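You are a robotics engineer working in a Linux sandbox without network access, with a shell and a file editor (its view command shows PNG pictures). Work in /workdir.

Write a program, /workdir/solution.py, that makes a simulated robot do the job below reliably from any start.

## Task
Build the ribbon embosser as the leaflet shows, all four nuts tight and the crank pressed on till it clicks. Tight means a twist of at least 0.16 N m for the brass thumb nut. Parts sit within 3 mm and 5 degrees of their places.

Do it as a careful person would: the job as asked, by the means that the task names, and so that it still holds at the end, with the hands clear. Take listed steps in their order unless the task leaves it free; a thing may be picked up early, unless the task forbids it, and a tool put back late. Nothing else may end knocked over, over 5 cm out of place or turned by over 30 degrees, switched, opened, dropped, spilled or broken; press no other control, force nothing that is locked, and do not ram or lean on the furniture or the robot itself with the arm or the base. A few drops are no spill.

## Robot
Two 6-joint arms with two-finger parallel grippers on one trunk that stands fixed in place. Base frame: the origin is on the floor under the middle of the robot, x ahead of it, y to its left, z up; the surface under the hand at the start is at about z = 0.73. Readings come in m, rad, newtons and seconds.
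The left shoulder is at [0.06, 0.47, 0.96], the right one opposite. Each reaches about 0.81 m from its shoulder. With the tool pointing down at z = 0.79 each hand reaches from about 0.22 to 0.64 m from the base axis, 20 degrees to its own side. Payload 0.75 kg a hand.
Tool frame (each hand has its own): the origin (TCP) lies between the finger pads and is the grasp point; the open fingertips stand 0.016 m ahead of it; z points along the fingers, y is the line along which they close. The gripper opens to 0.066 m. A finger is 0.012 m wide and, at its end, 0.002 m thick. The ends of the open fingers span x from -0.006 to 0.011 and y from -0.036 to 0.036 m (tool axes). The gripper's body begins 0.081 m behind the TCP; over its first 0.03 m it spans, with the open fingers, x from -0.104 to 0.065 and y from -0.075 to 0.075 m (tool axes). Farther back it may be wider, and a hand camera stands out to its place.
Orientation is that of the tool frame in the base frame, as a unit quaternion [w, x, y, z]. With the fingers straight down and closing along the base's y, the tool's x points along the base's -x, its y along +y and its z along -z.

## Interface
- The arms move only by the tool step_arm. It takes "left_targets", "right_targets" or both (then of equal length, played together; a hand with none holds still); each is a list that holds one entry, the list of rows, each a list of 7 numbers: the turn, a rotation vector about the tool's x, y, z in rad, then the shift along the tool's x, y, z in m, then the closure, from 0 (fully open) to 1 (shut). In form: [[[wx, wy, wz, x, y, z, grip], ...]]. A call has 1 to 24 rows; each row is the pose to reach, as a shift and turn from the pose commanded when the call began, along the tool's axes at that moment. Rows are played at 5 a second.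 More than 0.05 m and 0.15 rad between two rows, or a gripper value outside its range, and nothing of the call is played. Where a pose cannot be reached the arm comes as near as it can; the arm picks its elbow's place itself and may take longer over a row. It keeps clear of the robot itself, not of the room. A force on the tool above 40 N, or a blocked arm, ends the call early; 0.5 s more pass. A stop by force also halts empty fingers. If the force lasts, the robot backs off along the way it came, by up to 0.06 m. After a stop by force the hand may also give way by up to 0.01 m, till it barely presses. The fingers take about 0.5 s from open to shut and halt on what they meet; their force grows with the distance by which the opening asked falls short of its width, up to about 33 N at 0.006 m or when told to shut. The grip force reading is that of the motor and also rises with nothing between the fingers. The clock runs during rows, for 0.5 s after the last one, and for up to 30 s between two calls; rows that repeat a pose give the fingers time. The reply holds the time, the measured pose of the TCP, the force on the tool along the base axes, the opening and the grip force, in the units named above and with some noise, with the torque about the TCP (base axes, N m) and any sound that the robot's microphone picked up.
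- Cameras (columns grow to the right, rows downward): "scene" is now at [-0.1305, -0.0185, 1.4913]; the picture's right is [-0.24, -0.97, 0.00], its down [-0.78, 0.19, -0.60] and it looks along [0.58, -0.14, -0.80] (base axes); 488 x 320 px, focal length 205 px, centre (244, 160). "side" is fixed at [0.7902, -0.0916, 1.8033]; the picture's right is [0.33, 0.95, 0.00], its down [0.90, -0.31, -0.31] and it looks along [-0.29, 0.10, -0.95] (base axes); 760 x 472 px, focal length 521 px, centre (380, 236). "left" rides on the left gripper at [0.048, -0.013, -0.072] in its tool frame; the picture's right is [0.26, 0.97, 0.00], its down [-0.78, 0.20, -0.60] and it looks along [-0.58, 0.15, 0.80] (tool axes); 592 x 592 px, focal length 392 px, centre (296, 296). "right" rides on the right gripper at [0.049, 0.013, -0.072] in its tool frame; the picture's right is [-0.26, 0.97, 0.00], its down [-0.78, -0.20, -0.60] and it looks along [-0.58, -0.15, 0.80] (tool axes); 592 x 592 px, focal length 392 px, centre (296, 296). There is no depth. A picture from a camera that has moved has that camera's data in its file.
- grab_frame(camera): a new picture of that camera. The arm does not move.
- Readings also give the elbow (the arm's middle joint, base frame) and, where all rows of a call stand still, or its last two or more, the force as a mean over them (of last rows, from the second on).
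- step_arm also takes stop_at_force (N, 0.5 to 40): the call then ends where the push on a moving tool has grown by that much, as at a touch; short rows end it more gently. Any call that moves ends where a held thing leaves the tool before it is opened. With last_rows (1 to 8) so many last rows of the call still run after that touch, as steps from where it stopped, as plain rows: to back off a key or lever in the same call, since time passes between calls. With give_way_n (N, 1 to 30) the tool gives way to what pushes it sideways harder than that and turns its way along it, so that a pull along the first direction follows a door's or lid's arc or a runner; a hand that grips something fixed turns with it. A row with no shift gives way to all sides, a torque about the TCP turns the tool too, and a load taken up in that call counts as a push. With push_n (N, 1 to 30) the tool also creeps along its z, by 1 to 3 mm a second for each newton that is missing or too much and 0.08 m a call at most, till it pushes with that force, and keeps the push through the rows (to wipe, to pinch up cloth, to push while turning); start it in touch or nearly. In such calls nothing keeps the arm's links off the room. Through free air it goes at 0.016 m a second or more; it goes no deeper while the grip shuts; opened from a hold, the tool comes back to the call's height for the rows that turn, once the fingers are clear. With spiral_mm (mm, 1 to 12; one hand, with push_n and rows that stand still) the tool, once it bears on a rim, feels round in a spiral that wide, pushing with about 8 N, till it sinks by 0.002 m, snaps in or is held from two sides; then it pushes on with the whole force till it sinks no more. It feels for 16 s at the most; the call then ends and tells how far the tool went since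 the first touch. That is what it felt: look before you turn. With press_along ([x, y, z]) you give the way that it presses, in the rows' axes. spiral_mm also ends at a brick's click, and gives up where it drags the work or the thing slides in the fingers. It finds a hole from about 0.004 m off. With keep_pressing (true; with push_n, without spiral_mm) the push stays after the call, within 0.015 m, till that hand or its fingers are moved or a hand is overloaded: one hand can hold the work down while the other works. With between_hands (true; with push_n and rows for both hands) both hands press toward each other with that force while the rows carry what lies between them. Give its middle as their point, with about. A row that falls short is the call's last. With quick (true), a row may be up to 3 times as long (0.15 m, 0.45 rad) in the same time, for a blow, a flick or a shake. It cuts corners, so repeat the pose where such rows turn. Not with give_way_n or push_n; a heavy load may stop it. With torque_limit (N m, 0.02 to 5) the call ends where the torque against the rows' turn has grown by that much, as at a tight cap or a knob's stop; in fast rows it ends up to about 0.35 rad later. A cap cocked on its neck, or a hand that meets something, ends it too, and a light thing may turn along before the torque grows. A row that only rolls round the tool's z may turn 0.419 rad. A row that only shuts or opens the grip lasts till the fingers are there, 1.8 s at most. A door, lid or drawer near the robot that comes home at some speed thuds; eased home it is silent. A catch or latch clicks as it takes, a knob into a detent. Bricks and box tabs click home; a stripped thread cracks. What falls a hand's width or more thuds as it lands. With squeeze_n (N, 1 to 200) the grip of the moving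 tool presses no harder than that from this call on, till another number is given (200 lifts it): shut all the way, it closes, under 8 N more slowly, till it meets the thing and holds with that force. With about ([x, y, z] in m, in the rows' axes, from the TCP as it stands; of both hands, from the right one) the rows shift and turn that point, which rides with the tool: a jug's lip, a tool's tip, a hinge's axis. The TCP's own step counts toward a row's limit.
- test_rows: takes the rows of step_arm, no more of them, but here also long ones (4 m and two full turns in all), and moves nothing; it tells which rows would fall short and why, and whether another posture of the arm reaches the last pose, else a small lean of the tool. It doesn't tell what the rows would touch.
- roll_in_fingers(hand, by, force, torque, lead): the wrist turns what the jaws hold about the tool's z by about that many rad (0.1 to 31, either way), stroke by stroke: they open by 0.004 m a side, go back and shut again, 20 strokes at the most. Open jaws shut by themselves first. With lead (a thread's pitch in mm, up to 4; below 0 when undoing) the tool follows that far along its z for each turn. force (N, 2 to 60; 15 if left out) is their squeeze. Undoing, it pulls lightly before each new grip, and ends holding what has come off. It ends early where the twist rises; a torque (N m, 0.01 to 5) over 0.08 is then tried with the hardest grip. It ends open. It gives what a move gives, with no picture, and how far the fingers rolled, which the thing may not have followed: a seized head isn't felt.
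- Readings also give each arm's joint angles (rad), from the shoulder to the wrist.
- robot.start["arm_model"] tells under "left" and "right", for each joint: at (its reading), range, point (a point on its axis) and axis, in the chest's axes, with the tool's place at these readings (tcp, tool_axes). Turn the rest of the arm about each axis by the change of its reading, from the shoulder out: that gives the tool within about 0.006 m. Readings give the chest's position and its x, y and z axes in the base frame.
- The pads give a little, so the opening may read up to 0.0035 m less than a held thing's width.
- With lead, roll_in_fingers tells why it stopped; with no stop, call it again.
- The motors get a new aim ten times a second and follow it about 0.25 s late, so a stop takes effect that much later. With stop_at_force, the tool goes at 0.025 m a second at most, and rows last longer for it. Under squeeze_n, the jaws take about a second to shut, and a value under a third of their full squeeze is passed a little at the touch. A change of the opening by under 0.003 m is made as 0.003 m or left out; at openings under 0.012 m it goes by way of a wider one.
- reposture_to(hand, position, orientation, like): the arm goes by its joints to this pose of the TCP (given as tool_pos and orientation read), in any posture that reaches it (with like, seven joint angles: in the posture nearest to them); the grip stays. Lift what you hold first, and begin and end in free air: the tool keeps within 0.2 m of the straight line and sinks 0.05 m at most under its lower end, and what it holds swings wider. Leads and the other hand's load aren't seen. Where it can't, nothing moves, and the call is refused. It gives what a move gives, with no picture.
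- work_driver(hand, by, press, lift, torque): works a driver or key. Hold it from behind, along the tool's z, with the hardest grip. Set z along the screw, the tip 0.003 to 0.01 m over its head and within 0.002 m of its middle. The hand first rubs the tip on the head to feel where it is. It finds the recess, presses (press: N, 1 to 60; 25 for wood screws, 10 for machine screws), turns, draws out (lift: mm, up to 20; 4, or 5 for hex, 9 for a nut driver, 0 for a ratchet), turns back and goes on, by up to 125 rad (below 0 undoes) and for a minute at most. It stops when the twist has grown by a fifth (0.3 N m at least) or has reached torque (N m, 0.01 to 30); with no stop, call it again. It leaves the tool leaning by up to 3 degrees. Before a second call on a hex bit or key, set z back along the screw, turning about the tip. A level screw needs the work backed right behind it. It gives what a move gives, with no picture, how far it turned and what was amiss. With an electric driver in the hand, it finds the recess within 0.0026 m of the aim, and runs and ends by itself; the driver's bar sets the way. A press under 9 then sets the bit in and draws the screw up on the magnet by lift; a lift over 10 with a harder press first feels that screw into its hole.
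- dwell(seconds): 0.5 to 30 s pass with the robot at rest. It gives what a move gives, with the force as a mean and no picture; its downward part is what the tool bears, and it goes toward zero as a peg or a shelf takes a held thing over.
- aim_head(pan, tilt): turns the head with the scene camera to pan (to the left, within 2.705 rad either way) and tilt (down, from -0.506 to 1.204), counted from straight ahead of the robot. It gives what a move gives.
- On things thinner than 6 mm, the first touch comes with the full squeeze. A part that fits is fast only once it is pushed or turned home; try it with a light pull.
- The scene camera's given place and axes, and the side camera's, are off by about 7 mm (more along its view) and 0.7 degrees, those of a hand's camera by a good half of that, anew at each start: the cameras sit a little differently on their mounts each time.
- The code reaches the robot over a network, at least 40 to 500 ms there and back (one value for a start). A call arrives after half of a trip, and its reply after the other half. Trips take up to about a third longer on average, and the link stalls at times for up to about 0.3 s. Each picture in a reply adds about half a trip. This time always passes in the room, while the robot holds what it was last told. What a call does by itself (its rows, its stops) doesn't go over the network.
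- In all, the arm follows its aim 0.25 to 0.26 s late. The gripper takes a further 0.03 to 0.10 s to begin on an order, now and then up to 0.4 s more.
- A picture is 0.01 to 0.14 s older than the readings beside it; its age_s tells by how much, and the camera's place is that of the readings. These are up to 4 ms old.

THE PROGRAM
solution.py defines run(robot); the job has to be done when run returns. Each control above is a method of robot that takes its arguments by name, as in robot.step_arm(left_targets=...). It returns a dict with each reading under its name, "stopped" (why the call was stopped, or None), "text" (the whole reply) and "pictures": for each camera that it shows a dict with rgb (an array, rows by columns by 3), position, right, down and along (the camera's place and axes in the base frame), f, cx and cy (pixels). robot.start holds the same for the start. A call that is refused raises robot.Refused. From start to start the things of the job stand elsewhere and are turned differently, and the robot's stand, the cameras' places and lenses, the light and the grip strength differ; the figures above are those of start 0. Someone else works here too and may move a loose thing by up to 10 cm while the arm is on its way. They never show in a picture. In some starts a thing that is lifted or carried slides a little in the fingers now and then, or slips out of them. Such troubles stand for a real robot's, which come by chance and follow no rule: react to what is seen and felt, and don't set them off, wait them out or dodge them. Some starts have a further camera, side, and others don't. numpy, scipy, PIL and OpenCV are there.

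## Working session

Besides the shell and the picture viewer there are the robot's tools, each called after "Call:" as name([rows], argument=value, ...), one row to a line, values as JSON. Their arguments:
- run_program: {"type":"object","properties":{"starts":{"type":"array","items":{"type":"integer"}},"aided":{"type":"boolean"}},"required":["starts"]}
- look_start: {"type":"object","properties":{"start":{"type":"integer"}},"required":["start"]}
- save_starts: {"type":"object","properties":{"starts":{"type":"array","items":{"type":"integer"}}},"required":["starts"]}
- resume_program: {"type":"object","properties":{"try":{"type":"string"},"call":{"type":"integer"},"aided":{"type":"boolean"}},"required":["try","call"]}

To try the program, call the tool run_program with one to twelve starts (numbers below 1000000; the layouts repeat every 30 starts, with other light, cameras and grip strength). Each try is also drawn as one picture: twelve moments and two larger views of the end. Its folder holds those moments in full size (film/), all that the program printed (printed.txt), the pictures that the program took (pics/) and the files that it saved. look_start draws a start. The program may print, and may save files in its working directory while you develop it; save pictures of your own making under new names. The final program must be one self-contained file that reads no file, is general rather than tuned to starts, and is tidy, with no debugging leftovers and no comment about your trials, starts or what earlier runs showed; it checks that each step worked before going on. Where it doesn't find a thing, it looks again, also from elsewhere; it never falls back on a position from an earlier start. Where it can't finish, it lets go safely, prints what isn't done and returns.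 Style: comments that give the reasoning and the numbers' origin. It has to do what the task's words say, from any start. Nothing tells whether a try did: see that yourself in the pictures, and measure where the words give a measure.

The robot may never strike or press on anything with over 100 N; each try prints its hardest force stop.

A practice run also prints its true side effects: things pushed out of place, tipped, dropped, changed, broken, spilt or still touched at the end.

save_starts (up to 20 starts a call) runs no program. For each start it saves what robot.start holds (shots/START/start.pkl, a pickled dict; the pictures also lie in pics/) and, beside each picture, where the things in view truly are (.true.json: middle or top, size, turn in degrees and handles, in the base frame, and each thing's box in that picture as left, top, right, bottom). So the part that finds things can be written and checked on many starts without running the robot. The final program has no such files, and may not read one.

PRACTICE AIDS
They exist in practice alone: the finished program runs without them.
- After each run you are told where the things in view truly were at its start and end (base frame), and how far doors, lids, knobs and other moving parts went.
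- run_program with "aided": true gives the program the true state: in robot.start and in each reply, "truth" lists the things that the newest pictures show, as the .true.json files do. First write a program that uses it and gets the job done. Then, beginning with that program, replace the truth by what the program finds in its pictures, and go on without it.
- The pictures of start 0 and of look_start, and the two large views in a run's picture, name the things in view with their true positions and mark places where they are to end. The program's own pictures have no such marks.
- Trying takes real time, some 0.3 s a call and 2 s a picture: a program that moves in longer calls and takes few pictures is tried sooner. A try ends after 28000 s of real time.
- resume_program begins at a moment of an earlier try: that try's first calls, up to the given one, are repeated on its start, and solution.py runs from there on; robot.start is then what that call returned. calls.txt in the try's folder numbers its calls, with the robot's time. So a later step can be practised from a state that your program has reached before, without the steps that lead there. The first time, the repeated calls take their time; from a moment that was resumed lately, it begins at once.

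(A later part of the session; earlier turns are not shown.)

```bash
cd /workdir && cat src/a_base.py src/d_hand.py src/e_kit.py
```

```text
import contextlib
import copy
import itertools

import cv2
import numpy as np
from scipy.linalg import block_diag
from scipy.optimize import least_squares
from scipy.spatial import ConvexHull
from scipy.spatial.distance import cdist
from scipy.spatial.transform import Rotation

MM = 0.001
DEG = np.pi / 180
X, Y, Z = np.eye(3)


# ---------------------------------------------------------------- poses (4 x 4 matrices)

def pose(position=(0, 0, 0), axes=None):
    T = np.eye(4)
    T[:3, 3] = position
    if axes is not None:
        T[:3, :3] = axes
    return T


def turn(vector, about=(0, 0, 0)):
    """The turn by a rotation vector round a point."""
    R = cv2.Rodrigues(np.asarray(vector, float))[0]
    return pose(about - R @ about, R)


def spins(axis, angles):
    """A stack of turns round the x, y or z axis (0, 1 or 2)."""
    i, j = (axis + 1) % 3, (axis + 2) % 3
    T = np.tile(np.eye(4), np.shape(angles) + (1, 1))
    T[..., i, i] = T[..., j, j] = np.cos(angles)
    T[..., j, i] = np.sin(angles)
    T[..., i, j] = -T[..., j, i]
    return T


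def inv(T):
    return pose(-T[:3, :3].T @ T[:3, 3], T[:3, :3].T)


def apply(T, points):
    """Points moved by a pose, or by each pose of a stack."""
    shift = T[:3, 3] if T.ndim == 2 else T[..., None, :3, 3]
    return points @ np.swapaxes(T[..., :3, :3], -1, -2) + shift


def to_twist(T):
    """Rotation vector and shift, in the order that step_arm's rows have them."""
    return np.r_[Rotation.from_matrix(T[:3, :3]).as_rotvec(), T[:3, 3]]


def from_twist(v):
    return pose(v[3:]) @ turn(v[:3])


def between(A, B, share):
    return A @ from_twist(to_twist(inv(A) @ B) * share)


def apart(A, B):
    """Distance and angle between two poses."""
    v = to_twist(inv(A) @ B)
    return np.linalg.norm(v[3:]), np.linalg.norm(v[:3])


def unit(v):
    return v / np.maximum(np.linalg.norm(v, axis=-1, keepdims=True), 1e-12)


def swing(a, b):
    """The rotation vector of the shortest turn that takes direction a to direction b."""
    axis = np.cross(a, b) + 1e-9 * np.cross(a, np.roll(a, 1))       # any axis will do for opposites
    return unit(axis) * np.arctan2(np.linalg.norm(axis), np.dot(a, b))


def nearest_rotation(M):
    u, _, vt = np.linalg.svd(M)
    return u @ vt


# ---------------------------------------------------------------- the hand
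# Sizes in mm in the tool frame, measured on the hand cameras' own pictures of the hands.

FULL_OPENING = 66 * MM
EMPTY = 0.6 * MM                        # shut fingers that read less than this hold nothing
TIP = np.array([3.2, 0, 16.1]) * MM     # middle of the line in which the shut fingertips meet
TAPER = 0.1                             # the inner faces draw apart towards the palm: only the tips pinch


def finger_pieces():
    """The finger on the +y side when shut: two struts that meet in the tip, a bulge and a foot."""
    def ring(x0, x1, z):
        back = 16.1 - z
        inner, outer = TAPER * back, 2.2 + 0.42 * min(back, 57.6)
        return [(x0, inner, z), (x1, inner, z), (x1, outer, z), (x0, outer, z)]

    front, rear = (lambda z: 8.1 + 0.2 * (16.1 - z)), (lambda z: -1.7 - 0.363 * (16.1 - z))
    arc = np.linspace(-88, 88, 12) * DEG
    return [loft([ring(front(z) - 9.8, front(z), z) for z in (-41.5, 16.1)]),
            loft([ring(rear(z), rear(z) + 10, z) for z in (-63.5, -41.5, 16.1)]),
            loft([ring(13.9, 14.9 + 10.2 * np.cos(a), -48.5 + 10.2 * np.sin(a)) for a in arc]),
            loft([ring(-19, 17.8, z) for z in (-76.5, -55.3)])]


FINGERS = [Solid([piece * [1, side, 1] for piece in finger_pieces()]) for side in (1, -1)]


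def fingers(opening):
    return Solid.joined([(finger, pose(side * opening / 2 * Y)) for finger, side in zip(FINGERS, (1, -1))])


def thinned(points, cell):
    """One point of each cube of that size."""
    return points[np.unique(np.floor(points / cell), axis=0, return_index=True)[1]]


def box_points(*ranges):
    """Points 12 mm or less apart on the faces of a box."""
    axes = [np.linspace(lo, hi, int(np.ceil((hi - lo) / 12)) + 1) for lo, hi in ranges]
    points = np.array(list(itertools.product(*axes)))
    return points[((points == points.min(0)) | (points == points.max(0))).any(1)] * MM


def finger_points(opening):
    """Points on both fingers, densest towards the tips, for keeping them clear of things."""
    one = FINGER_POINTS + opening / 2 * Y
    return np.r_[one, one * [1, -1, 1]]


FINGER_POINTS = np.r_[thinned(FINGERS[0].points[FINGERS[0].points[:, 2] > 0], 3 * MM),
                      thinned(FINGERS[0].points[FINGERS[0].points[:, 2] <= 0], 7 * MM)]
# The cameras' poses in the tool frame (twists), the mean over many calibrations.
CAMERA_MOUNTS = {"left": (-0.54339, -0.41818, 1.264, 0.04828, -0.01286, -0.07364),
                 "right": (-0.44767, -0.58243, 1.75926, 0.04822, 0.01273, -0.07284)}
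# Slide rail, motor, a depth camera, the wrist, and either hand's own camera with its bracket.
BODY_POINTS = np.concatenate([
    box_points((-17, 19), (-74, 74), (-95, -73)), box_points((-28, 17), (-22, 22), (-132, -95)),
    box_points((-106, -58), (-22, 22), (-132, -96)), box_points((-30, 30), (-30, 30), (-230, -140))[::2],
    *(apply(from_twist(np.array(mount)), box_points((-8, 8), (-8, 8), (-16, 0))) for mount in CAMERA_MOUNTS.values()),
    box_points((28, 42), (-14, 14), (-86, -78))])
BODY = Solid([block(86, 74, -132, -70, (-20, 0)), block(40, 40, -240, -132)], spacing=20)      # as the other hand shuns it


# ---------------------------------------------------------------- the kit
# Sizes in mm, fitted to close pictures. Every part's own axes are those of the frame when it is in
# its seat: x along the ribbon's way, y along the rollers, z up.

POST_Y, POST_TOP, STUD_X, STUD_TOP, SLOT_FLOOR = 62.0, 107.8, 24.0, 131.1, 24.9
BASE_TOP, SOCKET_X, SOCKET_FLOOR, SOCKET_TOP = 10.7, 46.1, 12.6, 24.1
MAT_TOP, TABLE_TOP = -0.6, -9.6         # in the frame's own coordinates
MAT = (-210, 320, -319, 319)            # its least and greatest x and y


def frame_pieces():
    yield block(65.3, 81.6, 0, BASE_TOP, bevel=1.5)
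    for j in (-1, 1):
        yield block(10, 8, BASE_TOP, SLOT_FLOOR, (0, j * POST_Y))
        yield skin([[(j * SOCKET_X + a * x, b * y, z) for a, b in ((1, 1), (-1, 1), (-1, -1), (1, -1))]
                    for x, y, z in ((10.7, 16.2, BASE_TOP), (16, 20.1, BASE_TOP),
                                    (16, 20.1, SOCKET_TOP), (10.7, 16.2, SOCKET_TOP))], closed=True)
        for i in (-1, 1):
            yield block(10.95, 8, BASE_TOP, POST_TOP, (i * 20.95, j * POST_Y), bevel=2)
            yield turned([(0, POST_TOP), (2.85, POST_TOP), (2.85, STUD_TOP - 1.5), (1.65, STUD_TOP), (0, STUD_TOP)],
                         (i * STUD_X, j * POST_Y), sides=12)


def bearing_pieces(height, upper_groove, lower_groove):
    """A block between two flanges that straddle the posts, with half-round grooves for the shafts."""
    a = np.linspace(np.pi, 0, 9)
    depth = np.r_[0, 5.4 * np.sin(a), 0]
    return [slab(np.r_[-half, 5.4 * np.cos(a), half], depth * lower_groove, height - depth * upper_groove, y0, y1)
            for half, y0, y1 in ((14, -11.7, -8.66), (9.5, -8.66, 8.66), (14, 8.66, 11.7))]


def tube(bore, radius, height, sunk=1.2):
    """A ring, its bore countersunk at both ends."""
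    return turned([(bore + sunk, 0), (radius, 0), (radius, height), (bore + sunk, height), (bore, height - sunk), (bore, sunk)])


def roller_piece(right_end):
    return along_y(turned([(0, -right_end), (4.95, -right_end), (4.95, -47), (9, -47), (9, -34.8), (16.8, -34.8),
                           (16.8, 34.8), (9, 34.8), (9, 47), (4.95, 47), (4.95, 76.5), (0, 76.5)]))


def crank_pieces():
    """Hub, arm and handle; the bore opens to +y and the arm points along x."""
    a = np.linspace(0, np.pi / 2, 7)
    half = 10.7 * np.r_[np.sin(a), np.cos(a)]
    return [along_y(tube(5, 11, 18.3)), slab(np.r_[-10.7 * np.cos(a), 42 + 10.7 * np.sin(a)], -half, half, -5.4, 0),
            along_y(turned([(0, -39), (8.5, -39), (11, -36.5), (11, -6.4), (0, -6.4)])) + [42, 0, 0]]


def pinches(tips, closing, width, ahead, degrees, bite=0.0, cost=0.0, firm=True):
    """Grips as (tool pose, width, cost, firm), with the fingertips bite mm beyond a point.

    The fingers point along ahead, turned round the closing line by each of the angles. A grip that
    isn't firm will do to move a part, but not to seat it.
    """
    for angle, y in itertools.product(degrees, (closing, -closing)):
        z = apply(turn(angle * DEG * closing), ahead)
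        yield pose((np.array(tips) + bite * z) * MM, np.c_[np.cross(y, z), y, z]) @ pose(-TIP), width * MM, cost, firm


def table_grips():
    """A feed table is gripped by a rail, for the frame is in the way of any grip across it."""
    # From the side: one finger lies over the rail, its tip nearly on the plate, the other under the plate's edge.
    # The line between the rail's corners leans by 23 degrees; a grip that is pitched far beyond that rolls it over.
    for pitch, x, angle in itertools.product(np.array([28, 34, 40]) * DEG, (-22, -11, 0, 11, 22),
                                             (-45, -30, -22, -19, -16, -13, -7, 0, 7, 13, 16, 19, 22, 30, 45)):
        ahead, closing = np.array([0, np.cos(pitch), -np.sin(pitch)]), np.array([0, np.sin(pitch), np.cos(pitch)])
        beyond = min(5.5 / np.sin(pitch + TAPER) - 4.9 * abs(np.sin(angle * DEG)), 8)     # past the rail's inner edge
        width = np.array([0, 4.6, 11]) @ closing
        if x * angle >= 0 or abs(x) < 20 or abs(angle) < 25:
            yield pinches(np.array([x, -31.4, 48.4]) - width / 2 * closing + beyond * ahead, closing, width, ahead, [angle],
                          cost=0.3 + abs(angle) / 80 + abs(x) / 60 + abs(pitch - 37 * DEG))
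    # From above by the rail's two faces, or right across; and, for one that has tipped, by the plate or the foot.
    for x, angle in itertools.product((-15, 0, 15), range(-60, 61, 15)):
        yield pinches((x, 33.7, 43.2 + 4.9 * abs(np.sin(angle * DEG))), Y, 4.6, -Z, [angle], cost=0.8 + abs(angle) / 120, firm=False)
    yield pinches((0, 0, 40), X, 48, -Z, range(-75, 76, 15), 4, cost=0.2, firm=False)
    yield pinches((17, 0, 39.9), Z, 5, -X, range(-45, 46, 15), cost=0.6, firm=False)
    yield pinches((0, 0, 15), X, 20, Z, range(-60, 61, 15), cost=0.4)
    yield pinches((0, 0, 15), Y, 30, Z, range(-75, 76, 15), cost=0.4)


def half_turns(axis, centre=(0, 0, 0)):
    return np.array([np.eye(4), turn(np.pi * axis, np.array(centre) * MM)])


def combined(first, second):
    return (first[:, None] @ second).reshape(-1, 4, 4)


class Kind:
    """A sort of part: its shape, the turns that leave it looking the same, how it rests and is gripped."""

    def __init__(self, name, count, paint, painted, pieces, symmetries, grips, holes=()):
        """painted is the share of its picture that can be counted on to show its paint."""
        self.name, self.count, self.paint, self.painted = name, count, paint, painted
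        self.solid, self.symmetries = Solid(pieces, holes), symmetries
        volumes = np.linalg.det(self.solid.triangles)
        self.middle = volumes @ self.solid.triangles.sum(1) / 4 / volumes.sum()
        self.radius = np.linalg.norm(self.solid.corners - self.middle, axis=1).max()
        self.points = thinned(self.solid.points, 6 * MM)
        kept, known = [], np.zeros((0, 4, 4))
        for grip in itertools.chain(*grips):        # one grip stands for all that the symmetries make of it
            clear = cdist(apply(grip[0], BODY_POINTS), self.points).min() > 12 * MM
            if clear and not (np.abs(known - grip[0]).max((1, 2)) < 1e-4).any():
                kept.append(grip)
                known = np.r_[known, symmetries @ grip[0]]
        poses, self.widths, self.grip_costs, self.firm = (np.array(column) for column in zip(*kept))
        self.grips = symmetries @ poses[:, None]    # by grip and symmetry
        self.rests = list(self._rests())
        self.least_area = painted * min(ConvexHull(apply(T, self.solid.corners)[:, :2]).volume for T in self.rests) / MM ** 2
        self.lyings = []                            # its axes in each rest, every 30 degrees, without look-alikes
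        for T in combined(spins(2, np.arange(0, 360, 30) * DEG), np.array(self.rests)):
            if not any(((T @ symmetries)[:, :3, :3] * axes).sum((1, 2)).max() > 2.98 for axes in self.lyings):
                self.lyings.append(T[:3, :3])

    def _rests(self):
        """The poses in which it lies on the plane z = 0, with its middle over the origin."""
        planes, known = ConvexHull(self.solid.corners).equations, np.zeros((0, 3))
        depths = -(planes[:, :3] @ self.middle + planes[:, 3])
        for k in np.argsort(planes[:, 2]):          # upright first
            down = planes[k, :3]
            stable = (planes[:, :3] @ (self.middle + depths[k] * down) + planes[:, 3]).max() < 0.01 * MM
            if stable and depths[k] < 2.5 * depths.min() and not (known @ down > np.cos(12 * DEG)).any():
                known = np.r_[known, self.symmetries[:, :3, :3] @ down]
                yield pose(depths[k] * Z) @ turn(swing(-down, Z)) @ pose(-self.middle)

    def nearest(self, T, other):
        """Of the poses that look like T, the one turned most like the other."""
        poses = T @ self.symmetries
        return poses[np.argmax((poses[:, :3, :3] * other[:3, :3]).sum((1, 2)))]


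ROUND, COARSE = range(0, 360, 10), range(0, 360, 15)
SPINS = np.arange(24) * 15 * DEG


def bearing_grips(height, levels):
    """By the flat faces, which stay outside the posts, or by the ends of a flange, to stand it up."""
    return [*(pinches((0, 0, z), Y, 23.4, -Z, ROUND, cost=0.15 * k) for k, z in enumerate(levels)),
            pinches((0, 10.2, height / 2), X, 28, -Y, range(-60, 61, 10), 1, cost=0.5)]


def roller_grips():
    """Round the drum, the tips well past its middle so that it can't drop out."""
    return [pinches((0, y, 0), X, 33, -Z, [angle], bite, cost=abs(angle) / 60 + cost) for angle in range(-50, 51, 10)
            for y, bite, cost in ((0, 7, 0), (0, 3.5, 0.4), (15, 3.5, 0.8))]


def crank_grips():
    """By the handle, from either side, and leaning away from the arm, which will come to stand beside the fingers."""
    for spin, lean in itertools.product((-20, -10, 0, 10, 20, 160, 170, 180, 190, 200), np.array([20, 30, 40]) * DEG):
        closing, ahead = apply(turn(spin * DEG * Y), np.array([X, (0, np.sin(lean), -np.cos(lean))]))
        yield pinches((42, -22, 0), closing, 22, ahead, [0], 2.5, cost=abs(np.sin(spin * DEG)))


FRAME = Solid(list(frame_pieces()), spacing=1.5)
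# What stands round the frame: the mat, the four cleats, and the leaflet that leans back by 32 degrees.
SURROUNDINGS = Solid([block((MAT[1] - MAT[0]) / 2, MAT[3], TABLE_TOP, MAT_TOP, ((MAT[0] + MAT[1]) / 2, 0)),
                      *(block(4.7, 25, MAT_TOP, 6, (i * 71.4, 0)) for i in (-1, 1)),
                      *(block(25, 4.7, MAT_TOP, 6, (0, j * 85.8)) for j in (-1, 1)),
                      slab(np.linspace(153, 320, 31), MAT_TOP, np.linspace(5, 272, 31), -208, 208)], spacing=20)
WHITE = Kind("white lower bearing", 2, "pale", 0.8, bearing_pieces(13.9, 1, 0), half_turns(Z), bearing_grips(13.9, (6.5,)))
BLACK = Kind("black middle bearing", 2, "black", 0.75, bearing_pieces(34, 1, 1), combined(half_turns(Z), half_turns(Y, (0, 0, 17))),
             bearing_grips(34, (17, 22)))
BLUE = Kind("blue upper bearing", 2, "blue", 0.7, bearing_pieces(13.7, 0, 1)
            + [turned([(0, 13.7), (2.9, 13.7), (2.9, 24.6), (1.7, 25.8), (0, 25.8)], sides=16)],
            half_turns(Z), bearing_grips(13.7, (7.5,)))
PLAIN = Kind("black plain roller", 1, "black", 0.5, [roller_piece(76.5)], combined(spins(1, SPINS), half_turns(Z)), roller_grips())
BRASS = Kind("brass pattern roller", 1, "brass", 0.4, [roller_piece(98.4)], spins(1, SPINS), roller_grips())
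SPRING = Kind("red spring", 2, "red", 0.65, [tube(3.4, 8.4, 19.8)], combined(spins(2, SPINS), half_turns(Y, (0, 0, 9.9))),
              [pinches((0, 0, z), Y, 17, -Z, ROUND, cost=cost) for z, cost in ((13, 0), (15.5, 0.15))])
BAR = Kind("bridge bar", 2, "pale", 0.75, [block(32.8, 8.8, 0, 10.4)], combined(half_turns(Z), half_turns(Y, (0, 0, 5.2))),
           [pinches((0, 0, 5.2), Y, 18, -Z, [a for a in ROUND if not 60 < a % 180 < 120]),
            pinches((0, 0, 5.2), Z, 11, Y, range(-45, 46, 15), cost=0.3)],
           holes=[rod(3.8, 0, 10.4, (i * STUD_X, 0)) for i in (-1, 1)])
NUT = Kind("thumb nut", 4, "brass", 0.55, [tube(3.2, 12.25, 12.6, sunk=0.1)], combined(spins(2, SPINS), half_turns(Y, (0, 0, 6.3))),
           [pinches((0, 0, 6.3), Y, 25, -Z, ROUND, bite, cost) for bite, cost in ((3, 0), (1, 0.3))])
TRAY = Kind("feed table", 2, "pale", 0.8, [block(10.1, 15, 0, 37.4), block(23.8, 36, 37.4, 42.4)]
            + [block(23.8, 2.3, 42.4, 48.4, (0, j * 33.7)) for j in (-1, 1)], half_turns(Z), table_grips())
CRANK = Kind("crank", 1, "teal", 0.15, crank_pieces(), np.eye(4)[None], crank_grips())
KINDS = (WHITE, BLACK, BLUE, PLAIN, BRASS, SPRING, BAR, NUT, TRAY, CRANK)
```

```bash
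cd /workdir && cat src/f_arm.py src/g_room.py
```

```text
# ---------------------------------------------------------------- the arms
# Joints: waist, shoulder, elbow, forearm roll, wrist pitch, wrist roll. Lengths and ranges are those
# of robot.start["arm_model"], the ranges less a margin for the commands' lead.

UPPER_ARM, FOREARM, HAND = np.array([0.0595, 0, 0.3]), 0.3, 0.1998
LOWEST = np.array([-3.0, -1.7, 0.45, -2.95, 0.15, -2.98])      # short of a straight elbow and wrist
HIGHEST = np.array([3.0, 1.22, 3.0, 2.95, 2.1, 2.98])
FAST, SLOW, GENTLE = 35 * MM, 10 * MM, 3 * MM                   # a row's length, at five rows a second
STIFFNESS = np.array([65, 240, 240, 50, 50, 8.0])             # N m / rad, from torque readings against lag


class Trouble(Exception):
    """Something didn't go as planned; whoever catches this looks again and tries anew."""


class Stopped(Trouble):
    """The robot ended a move early."""


def strain(q):
    """A cost for postures near the ends of the joints' ranges, infinite beyond them."""
    room = np.minimum(q - LOWEST, HIGHEST - q)
    cost = (np.clip(1 - room / [0.2, 0.1, 0.35, 0.3, 0.35, 0.2], 0, 1) ** 2).sum(-1)
    return np.where((room >= 0).all(-1), cost, np.inf)


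class Arm:
    """Poses are where the tool truly is: the readings with the calibrated errors taken out."""

    def __init__(self, robot, side):
        self.robot, self.side, self.sign = robot, side, 1 if side == "left" else -1
        chest = pose(robot.start["chest position"], np.array(robot.start["chest axes"]).T)
        self.shoulder = chest @ pose(robot.start["arm_model"][side]["point"][1])
        self.errors = np.zeros(12)          # offsets of the six joints, then a twist of the fingers
        self.mount = from_twist(np.array(CAMERA_MOUNTS[side]))
        self.trim = np.zeros((2, 6))        # what has been learnt about sag and friction, see lead
        self.push = np.zeros(6)             # where each command stands in its joint's play, -1 to 1
        self.opening, self.last_view = FULL_OPENING, None
        self.held, self.taken_at = None, None       # a thing with its pose in the hand; the tool's pose at the grasp
        self.clicked = False                # whether a click was heard since this was last reset
        self.read(robot.start)
        self.origin = self.command = self.aim = self.q      # rows count from the origin
        self.adrift = False                 # whether a stop has made the origin unsure
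        self.stated_mount = inv(self.by_readings(self.q)) @ View(robot.start["pictures"][side]).given

    def by_readings(self, q):
        q = np.moveaxis(q, -1, 0)
        return (self.shoulder @ spins(2, q[0]) @ spins(1, q[1]) @ pose(UPPER_ARM) @ spins(1, q[2]) @ pose(FOREARM * Z)
                @ spins(2, q[3]) @ spins(1, q[4]) @ spins(2, q[5]) @ pose(HAND * Z))

    def readings_for(self, T):
        """The joint readings for a pose, elbow up; out of reach, the elbow comes out straight."""
        T = inv(self.shoulder) @ T
        x, y, z = np.moveaxis(T[..., :3, 3] - HAND * T[..., :3, 2], -1, 0)
        upper, kink = np.linalg.norm(UPPER_ARM), np.arctan2(UPPER_ARM[0], UPPER_ARM[2])
        bend = np.arccos(np.clip((x * x + y * y + z * z - upper ** 2 - FOREARM ** 2) / (2 * upper * FOREARM), -1, 1))
        waist = np.arctan2(y, x)
        lean = np.arctan2(np.hypot(x, y), z) - np.arctan2(FOREARM * np.sin(bend), upper + FOREARM * np.cos(bend))
        W = spins(1, -lean - bend) @ spins(2, -waist) @ T
        return np.stack([waist, lean - kink, bend + kink, np.arctan2(W[..., 1, 2], W[..., 0, 2]),
                         np.arccos(np.clip(W[..., 2, 2], -1, 1)), np.arctan2(W[..., 2, 1], -W[..., 2, 0])], -1)

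    def tool(self, q, errors=None):
        errors = self.errors if errors is None else errors
        return self.by_readings(q + errors[:6]) @ from_twist(errors[6:])

    def joints(self, T):
        q = self.readings_for(T @ inv(from_twist(self.errors[6:]))) - self.errors[:6]
        q[..., 2] -= 1.0 * (q[..., 2] + self.errors[2] < 0.2)         # keep what is out of reach out of range
        return (q + np.pi) % (2 * np.pi) - np.pi

    @property
    def pose(self):
        return self.tool(self.q)

    def bearing(self, point):
        """The direction in which the shoulder sees a point."""
        toward = point - self.shoulder[:3, 3]
        return np.arctan2(toward[..., 1], toward[..., 0])

    def solids(self):
        """The hand's body, its fingers, and what they hold, with their poses."""
        T = self.pose
        return [(BODY, T), (fingers(self.width), T)] + ([(self.held[0].kind.solid, T @ self.held[1])] if self.held else [])

    def read(self, reply):
        # The position is read more finely than the joints, and these more finely than the quaternion.
        q = np.array(reply[self.side + "_joint angles"])[[0, 1, 3, 4, 5, 6]]
        q[[0, 3, 5]] *= -self.sign
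        self.q = self.readings_for(pose(reply[self.side + "_tool_pos"], self.by_readings(q)[:3, :3]))
        self.width = reply[self.side + "_gripper_width"]
        self.reply = reply
        self.clicked |= any(sound in reply.get("text", "") for sound in ("click", "snap"))

    def reposture(self, q):
        """Goes to a posture by an absolute command, from which the relative ones then count."""
        T = self.by_readings(q)
        like = np.insert(q * np.where(np.isin(range(6), (0, 3, 5)), -self.sign, 1), 2, 0)
        self.read(self.robot.reposture_to(hand=self.side, position=T[:3, 3].tolist(), like=like.tolist(),
                                          orientation=np.roll(Rotation.from_matrix(T[:3, :3]).as_quat(), 1).tolist()))
        self.origin = self.command = self.aim = q
        self.adrift = False

    def divided(self, path, step, angle):
        """A joint path with points put in, so that the tool moves and turns no more than that between two."""
        fine = [path[0]]
        for a, b in zip(path, path[1:]):
            poses = self.by_readings(np.linspace(a, b, 5))
            moves = np.array([apart(A, B) for A, B in zip(poses, poses[1:])]).max(0) * 4
            fine += list(np.linspace(a, b, int(np.ceil(max(moves[0] / step, moves[1] / angle, 1))) + 1)[1:])
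        return np.array(fine)

    def play(self, commands, **options):
        """Sends joint commands as rows."""
        commands = self.divided([self.origin, *np.minimum(commands, HIGHEST + [0.05, 0, 0.1, 0.1, 0.09, 0.07])], 0.047, 0.14)[1:]
        grip = float(np.clip(1 - self.opening / FULL_OPENING, 0, 1))
        for k in range(0, len(commands), 24):
            rows = [[*to_twist(T).tolist(), grip] for T in inv(self.by_readings(self.origin)) @ self.by_readings(commands[k:k + 24])]
            self.read(self.robot.step_arm(**{self.side + "_targets": [rows]}, **options))
            self.origin = self.command = commands[k:k + 24][-1]
            if self.reply["stopped"] or "out of reach" in self.reply["text"]:
                self.origin = self.aim = self.q         # the robot now counts from where it is
                self.command, self.adrift = self.q + self.lead(self.q)[0], True
                raise Stopped("the %s arm: %s" % (self.side, self.reply["stopped"] or "out of reach"))

    def lead(self, q):
        """What a command must add to a joint angle against sag, and against friction while it grows.

        Both were measured by moving the joints to and fro; the shoulder's grow with the reach.
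        """
        reach = 0.306 * np.sin(q[1] + 0.196) + FOREARM * np.sin(q[1] + q[2])
        sag = [0, -37 * reach, -8.5 * np.sin(q[1] + q[2]), 6.5 * np.sin(q[3]) * np.sin(q[4]), 0, 0]
        return np.array([sag, [3.0, 4 + 24 * reach, 7.5, 3.0, 3.5, 3.0]]) * 1e-3 + self.trim

    def follow(self, *legs, free=True, wait=0, **options):
        """Moves along joint paths, each given with the length of its rows, after waiting so many rows for the fingers.

        Friction acts like play in each joint, so the command leads in the direction of travel.
        What is still missing at the end of a move in free air goes to improve the lead.
        """
        commands, last = [self.command] * wait, self.q
        for path, step in legs:
            for q in self.divided([last, *path], step, 4 * step)[1:]:
                self.push = np.clip(self.push + (q - last) / 0.002, -1, 1)
                sag, friction = self.lead(q)
                commands.append(q + sag + self.push * friction)
                last = q
        self.aim = last
        self.play(commands + commands[-1:] * (len(commands) > 2), **options)
        if free:
            rest = np.clip(self.aim - self.q, -0.012, 0.012)
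            limits = np.array([[6, 30, 25, 8, 12, 6], [1.5, 6, 4, 1.5, 2, 1.5]]) * 1e-3
            self.trim = np.clip(self.trim + [0.55 * rest, 0.15 * self.push * rest], -limits, limits)

    def line(self, T, start=None):
        """The joint path that takes the tool straight to a pose."""
        start = self.pose if start is None else start
        distance, angle = apart(start, T)
        shares = np.linspace(0, 1, int(max(distance / (8 * MM), angle / 0.06)) + 2)
        path = self.joints(np.array([between(start, T, share) for share in shares]))
        if (path < LOWEST - 0.06).any() or (path > HIGHEST + 0.02).any() or np.abs(np.diff(path, axis=0)).max() > 0.6:
            raise Trouble("a straight move would leave the %s arm's reach" % self.side)
        return path[1:]

    def reach(self, T):
        """Goes the last short way to a pose, and makes up for what it misses."""
        self.follow((self.line(T), GENTLE * 1.5), free=False)
        if apart(self.pose, T)[0] > 1.5 * MM:
            self.follow((self.line(T), GENTLE), free=False)

    def draw_back(self):
        """Takes the fingers away from what they were at, slowly at first."""
        near = self.pose @ pose(-15 * MM * Z)
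        far = self.joints(self.pose @ pose(-APPROACH * Z))
        self.follow((self.line(near), GENTLE * 1.5), ([far] if strain(far) < np.inf else [], SLOW), free=not self.adrift)

    def slopes(self, q):
        """How fast the fingertips shift and turn with each joint: six rows of six."""
        T, moved = self.tool(q), self.tool(q + 1e-5 * np.eye(6))
        turns = Rotation.from_matrix(moved[:, :3, :3] @ T[:3, :3].T).as_rotvec()
        return np.c_[apply(moved, TIP[None])[:, 0] - apply(T, TIP), turns] / 1e-5

    def leaning(self, T, force, torque=(0, 0, 0), rows=4):
        """Commands under which the fingertips, held back at a pose, come to exert a force and a torque.

        Merely aiming beyond the pose would also push sideways, since the joints yield unequally.
        """
        self.aim = self.joints(T)
        bend = self.slopes(self.aim) @ np.r_[force, torque] / STIFFNESS
        sag, friction = self.lead(self.aim)
        self.push = np.clip(bend / friction, -1, 1)
        return list(np.linspace(self.command, self.aim + sag + self.push * friction + bend, rows + 1)[1:])

    def press(self, T, force, torque=(0, 0, 0)):
        self.play(self.leaning(T, force, torque))

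    def grip(self, opening, squeeze=200):
        """Opens the fingers that far, or shuts them with 0; a squeeze of 200 N stands for all they have."""
        self.opening = opening
        self.play([self.command] * 2, squeeze_n=squeeze)

    def look(self):
        """A picture from the hand, with the calibrated pose of the camera and the fingers masked."""
        view = View(self.robot.grab_frame(camera=self.side)["pictures"][self.side])
        self.q = view.q = self.readings_for(view.given @ inv(self.stated_mount))
        view.camera = self.pose @ self.mount
        view.hand = fingers(self.width), self.pose
        view.free = 1.0 - cv2.dilate(view.cover(*view.hand), np.ones((7, 7))).astype(np.float32)
        self.last_view = view
        return view


# ---------------------------------------------------------------- obstacles and routes

class Relief:
    """The height of everything, on a millimetre grid, grown by each of several margins."""

    MARGINS = (1, 5, 12, 20)
    CORNER, SHAPE = np.array([-0.1, -0.8]), (1600, 1100)
    DECK_FRONT, DECK_TOP = 0.2, 0.835       # the robot's own deck, as the scene and side cameras show it

    def __init__(self, floor, solids):
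        height = np.full(self.SHAPE, floor / MM, np.float32)
        height[:, :int((self.DECK_FRONT - self.CORNER[0]) / MM)] = self.DECK_TOP / MM
        triangles = np.concatenate([np.zeros((0, 3, 3))] + [apply(T, s.triangles) for s, T in solids])
        triangles = triangles[np.cross(triangles[:, 1] - triangles[:, 0], triangles[:, 2] - triangles[:, 0])[:, 2] > 1e-9]
        tops = triangles[..., 2].max(1) / MM
        cells = ((triangles[..., :2] - self.CORNER) / MM * 8).round().astype(np.int32)
        for k in np.argsort(tops):
            cv2.fillConvexPoly(height, cells[k], float(tops[k]), shift=3)
        self.height = height
        self.grown = [cv2.dilate(height, np.ones((2 * m + 1, 2 * m + 1))) + m for m in self.MARGINS]

    def at(self, points, heights=None):
        cells = np.clip((points[..., :2] - self.CORNER) / MM + 0.5, 0, np.array(self.SHAPE[::-1]) - 1).astype(np.int32)
        return (self.height if heights is None else heights).take(cells[..., 1] * self.SHAPE[1] + cells[..., 0]) * MM

    def room(self, tools, points, level):
        """For each tool pose, the least height of the points over the relief grown by that level's margin."""
        points = apply(tools, points)
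        return (points[..., 2] - self.at(points, self.grown[level])).min(-1)

    def clear(self, tools, points, level):
        """Which poses keep these points clear by that level's margin, and the hand's body by the next."""
        return (self.room(tools, points, level) > 0) & (self.room(tools, BODY_POINTS, level + 1) > 0)


def route(arm, relief, goal, points):
    """Three legs that lead to the goal: out of the near things, across, and in again.

    The ways out draw back along the fingers or rise straight up, and then raise the whole arm at
    the shoulder, which is never out of reach. points are the fingers and what they hold.
    """
    def clear(path, level):
        return relief.clear(arm.tool(arm.divided(path, (4 + 5 * level) * MM, 0.03 + 0.03 * level)[1:]), points, level).all()

    def ways_out(q, needs_must=False):
        ways = []
        for back, rise in ((0, 0), (0.03, 0), (0.07, 0), (0, 0.04), (0, 0.08), (0.02, 0.05)):
            drawn = arm.joints(pose(rise * Z) @ arm.tool(q) @ pose(-back * Z))
            if back + rise and (np.abs(drawn - q).max() > 1 or strain(drawn) == np.inf):
                continue
            for lift in (0, 0.06, 0.14, 0.25, 0.4, 0.6):
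                path = [q, drawn, drawn - [0, lift, 0, 0, 0, 0]]
                if relief.clear(arm.tool(path[-1]), points, 2):
                    if clear(path, 0):
                        ways.append((back + rise + 0.6 * lift + (0 if clear(path, 1) else 0.3), path))
                    elif needs_must:    # a hand that is already hard by something leaves the way it came
                        ways.append((10 - 10 * (rise if arm.held else back) + lift, path))
        return ways

    for (_, out), (_, into) in sorted(itertools.product(ways_out(arm.q, True), ways_out(goal)), key=lambda w: w[0][0] + w[1][0]):
        if clear([out[-1], into[-1]], 2):
            return (out[1:], 2 * SLOW), (into[-1:], FAST), (into[-2::-1], 1.5 * SLOW)
    raise Trouble("no free way for the %s arm" % arm.side)
```

```bash
cd /workdir && cat src/h_bench.py src/i_plan.py
```

```text
# ---------------------------------------------------------------- the bench: what is known, and looking

DOWN = pose(axes=np.diag([-1.0, 1.0, -1.0]))       # fingers straight down, the hand camera looking ahead
TABLE_HEIGHT = 0.73                                # from the task's description; the pictures refine it


class Thing:
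    def __init__(self, kind, T):
        self.kind, self.pose = kind, T
        self.seat = None                                # once fitted: its pose in the frame
        self.way_out = None                             # if it has stuck in its seat: the way into free air
        self.votes, self.views, self.guesses = 0.0, [], []      # what speaks for its being there
        self.setbacks = np.zeros(len(kind.grips))       # by grip: a cost for having failed

    @property
    def middle(self):
        return apply(self.pose, self.kind.middle)


class Bench:
    def __init__(self, robot):
        self.robot = robot
        self.arms = [Arm(robot, side) for side in ("left", "right")]
        self.frame = None
        self.things, self.busy_with = [], None
        self.dice = np.random.default_rng(0)
        self.sightings = []         # of the frame: (arm, joints, its pose in the camera, weights)

    # ------------------------------------------------------------ moving about

    def placed(self, without=()):
        """The solids of the parts that aren't in a hand, with their poses."""
        return [(t.kind.solid, t.pose if t.seat is None else self.frame @ t.seat) for t in self.things
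                if t not in without and not any(arm.held and arm.held[0] is t for arm in self.arms)]

    def built(self):
        return [(t.kind.solid, self.frame @ t.seat) for t in self.things if t.seat is not None]

    def relief(self, without=(), moving=None):
        """The obstacles, less some things; for an arm that is to move, the other hand is among them."""
        solids = [(FRAME, self.frame), (SURROUNDINGS, self.frame)] + self.placed(without)
        if moving and not self.is_parked(self.other(moving)):
            solids += self.other(moving).solids()
        return Relief(apply(self.frame, TABLE_TOP * MM * Z)[2], solids)

    @staticmethod
    def sweep(arm):
        """Points on the fingers, as they are and as they are told to be, and on what they hold."""
        if arm.held:
            thing, in_hand = arm.held
            return np.r_[finger_points(arm.width), apply(in_hand, thing.kind.points)]
        return np.r_[finger_points(arm.width), finger_points(arm.opening)]

    @staticmethod
    def parking(arm):
        """High on its own side, where the other arm never comes."""
        return arm.joints(pose([0.31, 0.46 * arm.sign, 1.03]) @ DOWN)

    def other(self, arm):
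        return self.arms[arm is self.arms[0]]

    def is_parked(self, arm):
        return np.abs(arm.q - self.parking(arm)).max() < 0.1

    def park(self, arm):
        if not self.is_parked(arm):
            self.travel(arm, self.parking(arm), alone=False)

    def travel(self, arm, q, alone=True):
        if alone:
            self.park(self.other(arm))
        out, *onward = route(arm, self.relief(moving=None if alone else arm), q, self.sweep(arm))
        if arm.adrift:
            arm.follow(out, free=False)
            arm.reposture(arm.q + arm.lead(arm.q)[0])
            arm.follow(*onward)
        else:
            arm.follow(out, *onward)

    def viewpoint(self, arm, target, distance, elevation, heading, relief, shown=None):
        """A free posture from which the hand camera sees a point, about as asked.

        heading is the direction of view, counted from that in which the shoulder sees the point.
        If there are points to be shown, it matters more that the frame hides few of them.
        """
        bearing = arm.bearing(target)
        swivel, lean, roll, farther = np.array(list(itertools.product(
            np.arange(-3, 4) * 20 * DEG, np.arange(-1, 5) * 15 * DEG, np.arange(-5, 6) * 30 * DEG, (1, 1.25, 1.6)))).T
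        tools = spins(2, bearing + swivel) @ spins(1, -lean) @ DOWN @ spins(2, roll)
        cameras = tools @ arm.mount
        sight = cameras[:, :3, :3] @ unit(np.array([0, -0.2, 1]))       # just above the fingertips
        eyes = target - sight * (distance * farther)[:, None]
        tools[:, :3, 3] = eyes - cameras[:, :3, 3]
        q = arm.joints(tools)
        askew = np.angle(np.exp(1j * (np.arctan2(sight[:, 1], sight[:, 0]) - bearing - heading)))
        cost = (strain(q) + np.abs(np.arcsin(-sight[:, 2]) - elevation) / (20 * DEG) + 3 * (farther - 1)
                + np.abs(askew) * np.cos(elevation) / (20 * DEG) + 0.1 * np.abs(q - arm.q).sum(1))
        best, points = np.argsort(cost)[:min(500, np.isfinite(cost).sum())], self.sweep(arm)
        if shown is not None:
            walls = np.concatenate([apply(T, solid.triangles) for solid, T in [(FRAME, self.frame)] + self.built()])
            best = best[relief.clear(tools[best], points, 2)][:150]
            best = sorted(best, key=lambda k: cost[k] + 10 * hidden(shown - eyes[k], walls - eyes[k]).mean())
        for k in best:
            ray = np.linspace(target - 0.04 * sight[k], eyes[k], 80)
            if relief.clear(tools[k], points, 2) and (shown is not None or (ray[:, 2] > relief.at(ray)).all()):
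                return q[k]
        raise Trouble("the %s hand has no place to look from" % arm.side)

    def look_at(self, arm, target, distance, elevation, heading=0.0, alone=True, shown=None):
        arm.opening = FULL_OPENING
        relief = self.relief(moving=None if alone else arm)
        self.travel(arm, self.viewpoint(arm, target, distance, elevation, heading, relief, shown), alone)
        return arm.look()

    # ------------------------------------------------------------ the frame, and calibration

    def spot_frame(self):
        """Sets the frame roughly: it is the largest teal patch within reach that the head sees."""
        for pan, tilt in ((0, 0.9), (0.4, 0.9), (-0.4, 0.9), (0, 0.6)):
            self.robot.aim_head(pan=pan, tilt=tilt)
            view = View(self.robot.grab_frame(camera="scene")["pictures"]["scene"])
            r, g, b = np.moveaxis(cv2.blur(view.rgb, (3, 3)) + 5, 2, 0)
            teal = (np.minimum(g, b) > 1.35 * r) & (np.abs(np.log(b / g)) < 0.22)
            _, _, stats, centres = cv2.connectedComponentsWithStats(teal.astype(np.uint8))
            places = view.on_level(centres, TABLE_HEIGHT + 0.04)
            areas = stats[:, 4] * (np.linalg.norm(places - view.camera[:3, 3], axis=1) / view.f) ** 2
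            areas[0] = 0
            areas[(np.abs(places[:, :2] - [0.5, 0]) > [0.25, 0.45]).any(1)] = 0
            if areas.max() > 0.008:         # half of its base plate
                self.frame = pose([*places[areas.argmax(), :2], TABLE_HEIGHT - TABLE_TOP * MM])
                return
        raise Trouble("the frame is nowhere to be seen")

    def mount_camera(self, arm):
        """Finds where the camera sits on the hand, from the fingers at three openings."""
        prior = spread(np.eye(4), np.array([3, 3, 5.5]) * MM, 0.5 * DEG)
        usual, error, good = inv(from_twist(np.array(CAMERA_MOUNTS[arm.side]))), np.eye(4), 0
        for opening in (FULL_OPENING, 40 * MM, 14 * MM, FULL_OPENING, 50 * MM, 28 * MM):
            arm.grip(opening)
            view = arm.look()
            view.camera, view.free = np.eye(4), np.ones_like(view.free)
            solid = Solid.joined([(fingers(arm.width), usual)])
            fit = find(view, solid, error, prior, slack=6, worth=2000)
            if fit.score < 0.55:            # far off: try again from where that has led
                fit = find(view, solid, fit.pose, prior, slack=6, worth=2000)
            if fit.score > 0.48:
                error, prior, good = fit.pose, fit.information / (1 if good else 20), good + 1
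                arm.mount = inv(error @ usual)
            if good == 3:
                return
        raise Trouble("the %s hand's camera doesn't make out the fingers" % arm.side)

    def in_the_way(self, arm):
        """What hides parts of the frame from a hand's camera."""
        return self.built() + arm.solids()[2:] + ([] if self.is_parked(self.other(arm)) else self.other(arm).solids()[1:])

    def frame_as_seen(self, arm, view, place):
        """The frame's pose as a picture has it, which takes out what error the calibration leaves near that place."""
        middle = pose(place)
        prior = spread(self.frame @ middle, np.array([1.5, 1.5, 0.6]) * MM, 0.1 * DEG)
        fit = find(view, Solid.joined([(FRAME, inv(middle))]), self.frame @ middle, prior, self.in_the_way(arm), slack=3)
        return fit.pose @ inv(middle) if fit.score > 0.3 and fit.count > 100 else self.frame

    def sight_frame(self, arm, view, shift=2.5 * MM, angle=0.6 * DEG, guesses=None):
        """Notes the frame's pose in a picture, for calibrating. False if it isn't made out."""
        guesses = [self.frame] if guesses is None else guesses
        prior = spread(self.frame, shift, angle)
        if len(guesses) > 1:
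            guesses = sorted(guesses, key=lambda T: -scan(view, FRAME, T, prior, slack=8, draws=4000)[0])[:3]
        fit = max((find(view, FRAME, T, prior, self.in_the_way(arm), worth=200) for T in guesses), key=lambda fit: fit.score)
        if fit.score < 0.4 or fit.count < 120:
            return False
        # Beside the fit's own error, encoder steps and play put the hand 0.5 mm and 0.12 degrees off.
        hand = inv(fit.pose) @ arm.pose
        carry = np.block([[hand[:3, :3], np.zeros((3, 3))], [np.cross(hand[:3, 3], hand[:3, :3].T).T, hand[:3, :3]]])
        noise = np.linalg.inv(fit.information) + (carry * np.repeat([0.12 * DEG, 0.5 * MM], 3) ** 2) @ carry.T
        self.sightings.append((arm, view.q, inv(view.camera) @ fit.pose, np.linalg.inv(np.linalg.cholesky(noise))))
        return True

    def calibrate(self):
        """Fits the arms' errors and the frame's pose to all sightings of the frame.

        The sizes expected of the errors: a degree or so in the arm's joints and several in the
        wrist's; the frame stands level on the mat.
        """
        level = pose([*self.frame[:2, 3], TABLE_HEIGHT - TABLE_TOP * MM])
        sizes = np.r_[np.tile(np.r_[np.array([1.2, 0.8, 0.8, 3, 2, 5, 0.3, 0.3, 0.3]) * DEG, [0.6 * MM] * 3], 2),
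                      0.1 * DEG, 0.1 * DEG, 1.0, 0.05, 0.05, 2 * MM]

        def residuals(x):
            parts, errors = [x], x * sizes
            for k, arm in enumerate(self.arms):
                own = [s[1:] for s in self.sightings if s[0] is arm]
                if own:
                    q, seen, weights = (np.array(column) for column in zip(*own))
                    off = inv(level @ from_twist(errors[24:])) @ arm.tool(q, errors[12 * k:12 * k + 12]) @ arm.mount @ seen
                    twists = np.c_[Rotation.from_matrix(off[:, :3, :3]).as_rotvec(), off[:, :3, 3]]
                    parts.append((weights @ twists[..., None]).ravel())
            return np.concatenate(parts)

        start = np.r_[self.arms[0].errors, self.arms[1].errors, to_twist(inv(level) @ self.frame)] / sizes
        errors = least_squares(residuals, start, loss="soft_l1", f_scale=2.5, ftol=1e-4).x * sizes
        self.arms[0].errors, self.arms[1].errors = errors[:12], errors[12:24]
        self.frame = level @ from_twist(errors[24:])

    def get_bearings(self, arm):
        """Calibrates one arm on the frame.

        The first looks are taken with the fingers about upright: then the large error in the
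        wrist's roll only turns and shifts the frame on the table, which a search can cover.
        """
        seen = 0
        for distance, elevation, heading in ((0.36, 63, 0), (0.3, 63, 25), (0.3, 45, -30), (0.2, 35, 30), (0.27, 80, 0),
                                             (0.36, 50, 15), (0.3, 55, -15), (0.25, 45, 0)):
            found = False
            with contextlib.suppress(Trouble):
                view = self.look_at(arm, apply(self.frame, 0.08 * Z), distance, elevation * DEG, heading * DEG)
                if seen:
                    found = self.sight_frame(arm, view, (8 if seen < 3 else 3) * MM, (1.5 if seen < 3 else 0.8) * DEG)
                else:
                    self.mount_camera(arm)
                    arm.grip(FULL_OPENING)
                    found = self.sight_frame(arm, arm.look(), np.array([20, 20, 4]) * MM, np.array([0.7, 0.7, 2]) * DEG,
                                             self.frame @ spins(2, np.arange(-90, 90, 5) * DEG))
            if found:
                seen += 1
                self.calibrate()
            if seen == 5:
                return
        raise Trouble("the %s hand's camera doesn't make out the frame" % arm.side)

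    def get_ready(self):
        for arm in self.arms:
            arm.reposture(self.parking(arm))
        self.spot_frame()
        for arm in self.arms:
            self.get_bearings(arm)


# ---------------------------------------------------------------- choosing arms and grips
# Most seats can only be reached with the hand leaning, and some parts lie on their sides or beyond
# the reach of the arm that has to fit them. So a part may be set down on the way and gripped anew.

APPROACH = 55 * MM          # the empty hand comes and goes along its fingers, from this far
GAPS = (20 * MM, 13 * MM, 7 * MM)   # how much wider than a part the fingers open, where there is room
STOPOVER_COST = 2.0


class Station:
    """A pose at which a part is taken or left; way leads from there into free air.

    The part may be turned from that pose by the slack, about each axis, if the hand needs it.
    """

    def __init__(self, T, way, cost=0.0, drop=0.0, slack=0.0):
        self.pose, self.way, self.cost, self.drop, self.slack = T, way, cost, drop, slack

    def variants(self):
        turns = np.array(list(itertools.product((0, -1, 1), repeat=3)))[:27 if self.slack else 1]
        return [Station(self.pose @ turn(v * self.slack), self.way, self.cost + 0.2 * np.abs(v) @ [0.5, 1, 1]) for v in turns]


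def reach_costs(arm, grips, station):
    """For each grip: how hard it is for the arm to work at a station; infinite if it can't."""
    tools = station.pose @ grips
    costs = np.full(tools.shape[:-2], np.inf)
    wrists = tools[..., :3, 3] - HAND * tools[..., :3, 2]
    hopeful = (tools[..., 2, 2] < -0.1) & (np.linalg.norm(wrists - arm.shoulder[:3, 3], axis=-1) < 0.61)
    tools = tools[hopeful]
    q = arm.joints(np.array([tools, tools @ pose(-APPROACH * Z), pose(station.way) @ tools]))
    smooth = np.abs(q - q[0]).max((0, 2)) < 0.9
    # An upright hand is the surest, and a leaning one sees more with its camera on top.
    costs[hopeful] = (np.where(smooth, strain(q).max(0), np.inf) + 0.8 * (1 + tools[:, 2, 2])
                      + 0.15 * np.maximum(-tools[:, 2, 0], 0))
    return costs


def approach(tools):
    return tools[..., None, :, :] @ np.array([pose(-back * Z) for back in APPROACH * np.linspace(0, 1, 7) ** 1.5])


def squeeze_costs(relief, tools, width, station):
    """For each tool pose: a cost for little room round the hand at a station, infinite for none.

    The fingers' inner faces need no margin, for the part between them guides them.
    """
    loaded = np.array([pose(share * station.way) for share in np.linspace(0, 1, 8) ** 1.5]) @ tools[:, None]
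    costs = 0.3 * (relief.room(approach(tools), finger_points(min(width + GAPS[1], FULL_OPENING)), 0).min(1) < 0)
    for path, opening in ((approach(tools), width + GAPS[2]), (loaded, width + 3 * MM)):
        points = finger_points(opening)
        room = relief.room(path, points, 0).min(1)
        costs += np.where((room > 0) & (relief.room(path, BODY_POINTS, 1).min(1) > 0), 0, np.inf)
        costs += 0.15 * np.clip(1 - room / (3 * MM), 0, 1) + 0.2 * (relief.room(path, BODY_POINTS, 2).min(1) < 0)
        costs += 0.25 * (relief.room(path, points[points[:, 2] < 5 * MM], 1).min(1) < 0)
    return costs


def lift_off(kind, T, cost=0.0, way=None):
    return Station(T, (10 * MM + 0.15 * kind.radius) * Z if way is None else way, cost)


def stopovers(frame, relief, thing, count=150):
    """Free places for a part to rest, upright or as it lies, chiefly between the two arms.

    They are on the mat's near half, for the far one has the cradles of the rollers and tables.
    """
    kind = thing.kind
    x, y, yaw = np.array(list(itertools.product(range(MAT[0] + 25, -55, 15), range(MAT[2] + 25, MAT[3] - 20, 20),
                                                np.arange(0, 360, 15) * DEG))).T
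    poses = spins(2, yaw)
    poses[:, :3, 3] = np.c_[x, y, np.full(len(x), MAT_TOP)] * MM
    poses = frame @ poses
    order = np.argsort(np.abs(poses[:, 1, 3]) + poses[:, 0, 3] / 2 + 0.2 * np.random.default_rng(0).random(len(x)))
    lying = np.argmax([(kind.symmetries[:, :3, :3] @ rest[2, :3] @ thing.pose[2, :3]).max() for rest in kind.rests])
    stops, level = [], apply(frame, MAT_TOP * MM * Z)[2]
    for rest in {0, lying}:
        places = poses[order[:4000]] @ kind.rests[rest]
        points = apply(places, kind.points)
        free = (np.abs(relief.at(points) - level) < 2 * MM) & (relief.at(points, relief.grown[2]) < level + 14 * MM)
        stops += [lift_off(kind, T, 1.0 * (rest > 0)) for T in places[free.all(1)][:count // (3 if rest else 1)]]
    return stops


def plan(arms, relief, thing, goals, stops=(), direct=True):
    """The cheapest chain of moves that takes a thing to one of the goals, by a stop unless it may go direct.

    Returns its cost and its first move: (arm, grip's number, symmetry's number, where to). Room is
    costly to check, so it is only checked for chains that would otherwise be the best.
    """
    kind = thing.kind
    stations = [lift_off(kind, thing.pose, way=thing.way_out), *stops, *goals]
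    first_goal = 1 + len(stops)
    first_reach = len(stations) if direct else first_goal
    variants = np.array([[reach_costs(arm, kind.grips, station) for arm in arms] for station in stations], np.float32)
    costs = variants.min(-1) + (kind.grip_costs + thing.setbacks) / 2        # by station, arm and grip
    costs[first_goal:, :, ~kind.firm] = np.inf
    fees, checked = np.array([station.cost for station in stations]), {}
    while True:
        to_go = np.array([np.inf] * first_goal + [0] * len(goals))
        for _ in range(3):
            arrive = costs + (to_go + fees)[:, None, None]
            arrive[0] = np.inf
            leave = (costs[:first_goal] + arrive.min(0)).reshape(first_goal, -1)
            leave[0] = (costs[0] + arrive[:first_reach].min(0)).ravel()
            to_go[:first_goal] = leave.min(1) + STOPOVER_COST
        if not np.isfinite(to_go[0]):
            return np.inf, None
        chain, here = [], 0
        while here < first_goal:
            a, g = np.unravel_index(leave[here].argmin(), costs.shape[1:])
            chain += [(here, a, g), (int(arrive[:None if here else first_reach, a, g].argmin()), a, g)]
            here = chain[-1][0]
        unchecked = [key for key in chain if key not in checked]
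        if not unchecked:
            _, a, g = chain[0]
            return to_go[0] - STOPOVER_COST, (arms[a], g, checked[chain[0]], stations[chain[1][0]])
        for key in unchecked:
            station, g, own = stations[key[0]], key[2], variants[key]
            possible = np.isfinite(own)
            before = own.min()
            own[possible] += squeeze_costs(relief, station.pose @ kind.grips[g, possible], kind.widths[g], station)
            checked[key] = own.argmin()
            costs[key] += own.min() - before


def destination(arm, relief, stations):
    """The best of the stations for what the arm holds, as it holds it: (station, the part's pose there)."""
    thing, in_hand = arm.held
    grips = thing.kind.symmetries @ inv(in_hand)
    places = [(station, variant) for station in stations for variant in station.variants()]
    costs = np.array([reach_costs(arm, grips, variant) + variant.cost for _, variant in places])
    best = np.inf, None, None
    for k in np.argsort(costs, axis=None):
        (station, variant), symmetry = places[k // len(grips)], k % len(grips)
        if costs.flat[k] >= best[0]:
            break
        cost = costs.flat[k] + squeeze_costs(relief, variant.pose @ grips[[symmetry]], arm.width, variant)[0]
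        if cost < best[0]:
            best = cost, station, variant.pose @ thing.kind.symmetries[symmetry]
    return best[1:]


def widest_opening(relief, tool, width):
    """How far the fingers may open round a part of that width."""
    for gap in GAPS:
        opening = min(width + gap, FULL_OPENING)
        if relief.room(approach(tool), finger_points(opening), 0).min() > 1 * MM:
            break
    return opening
```

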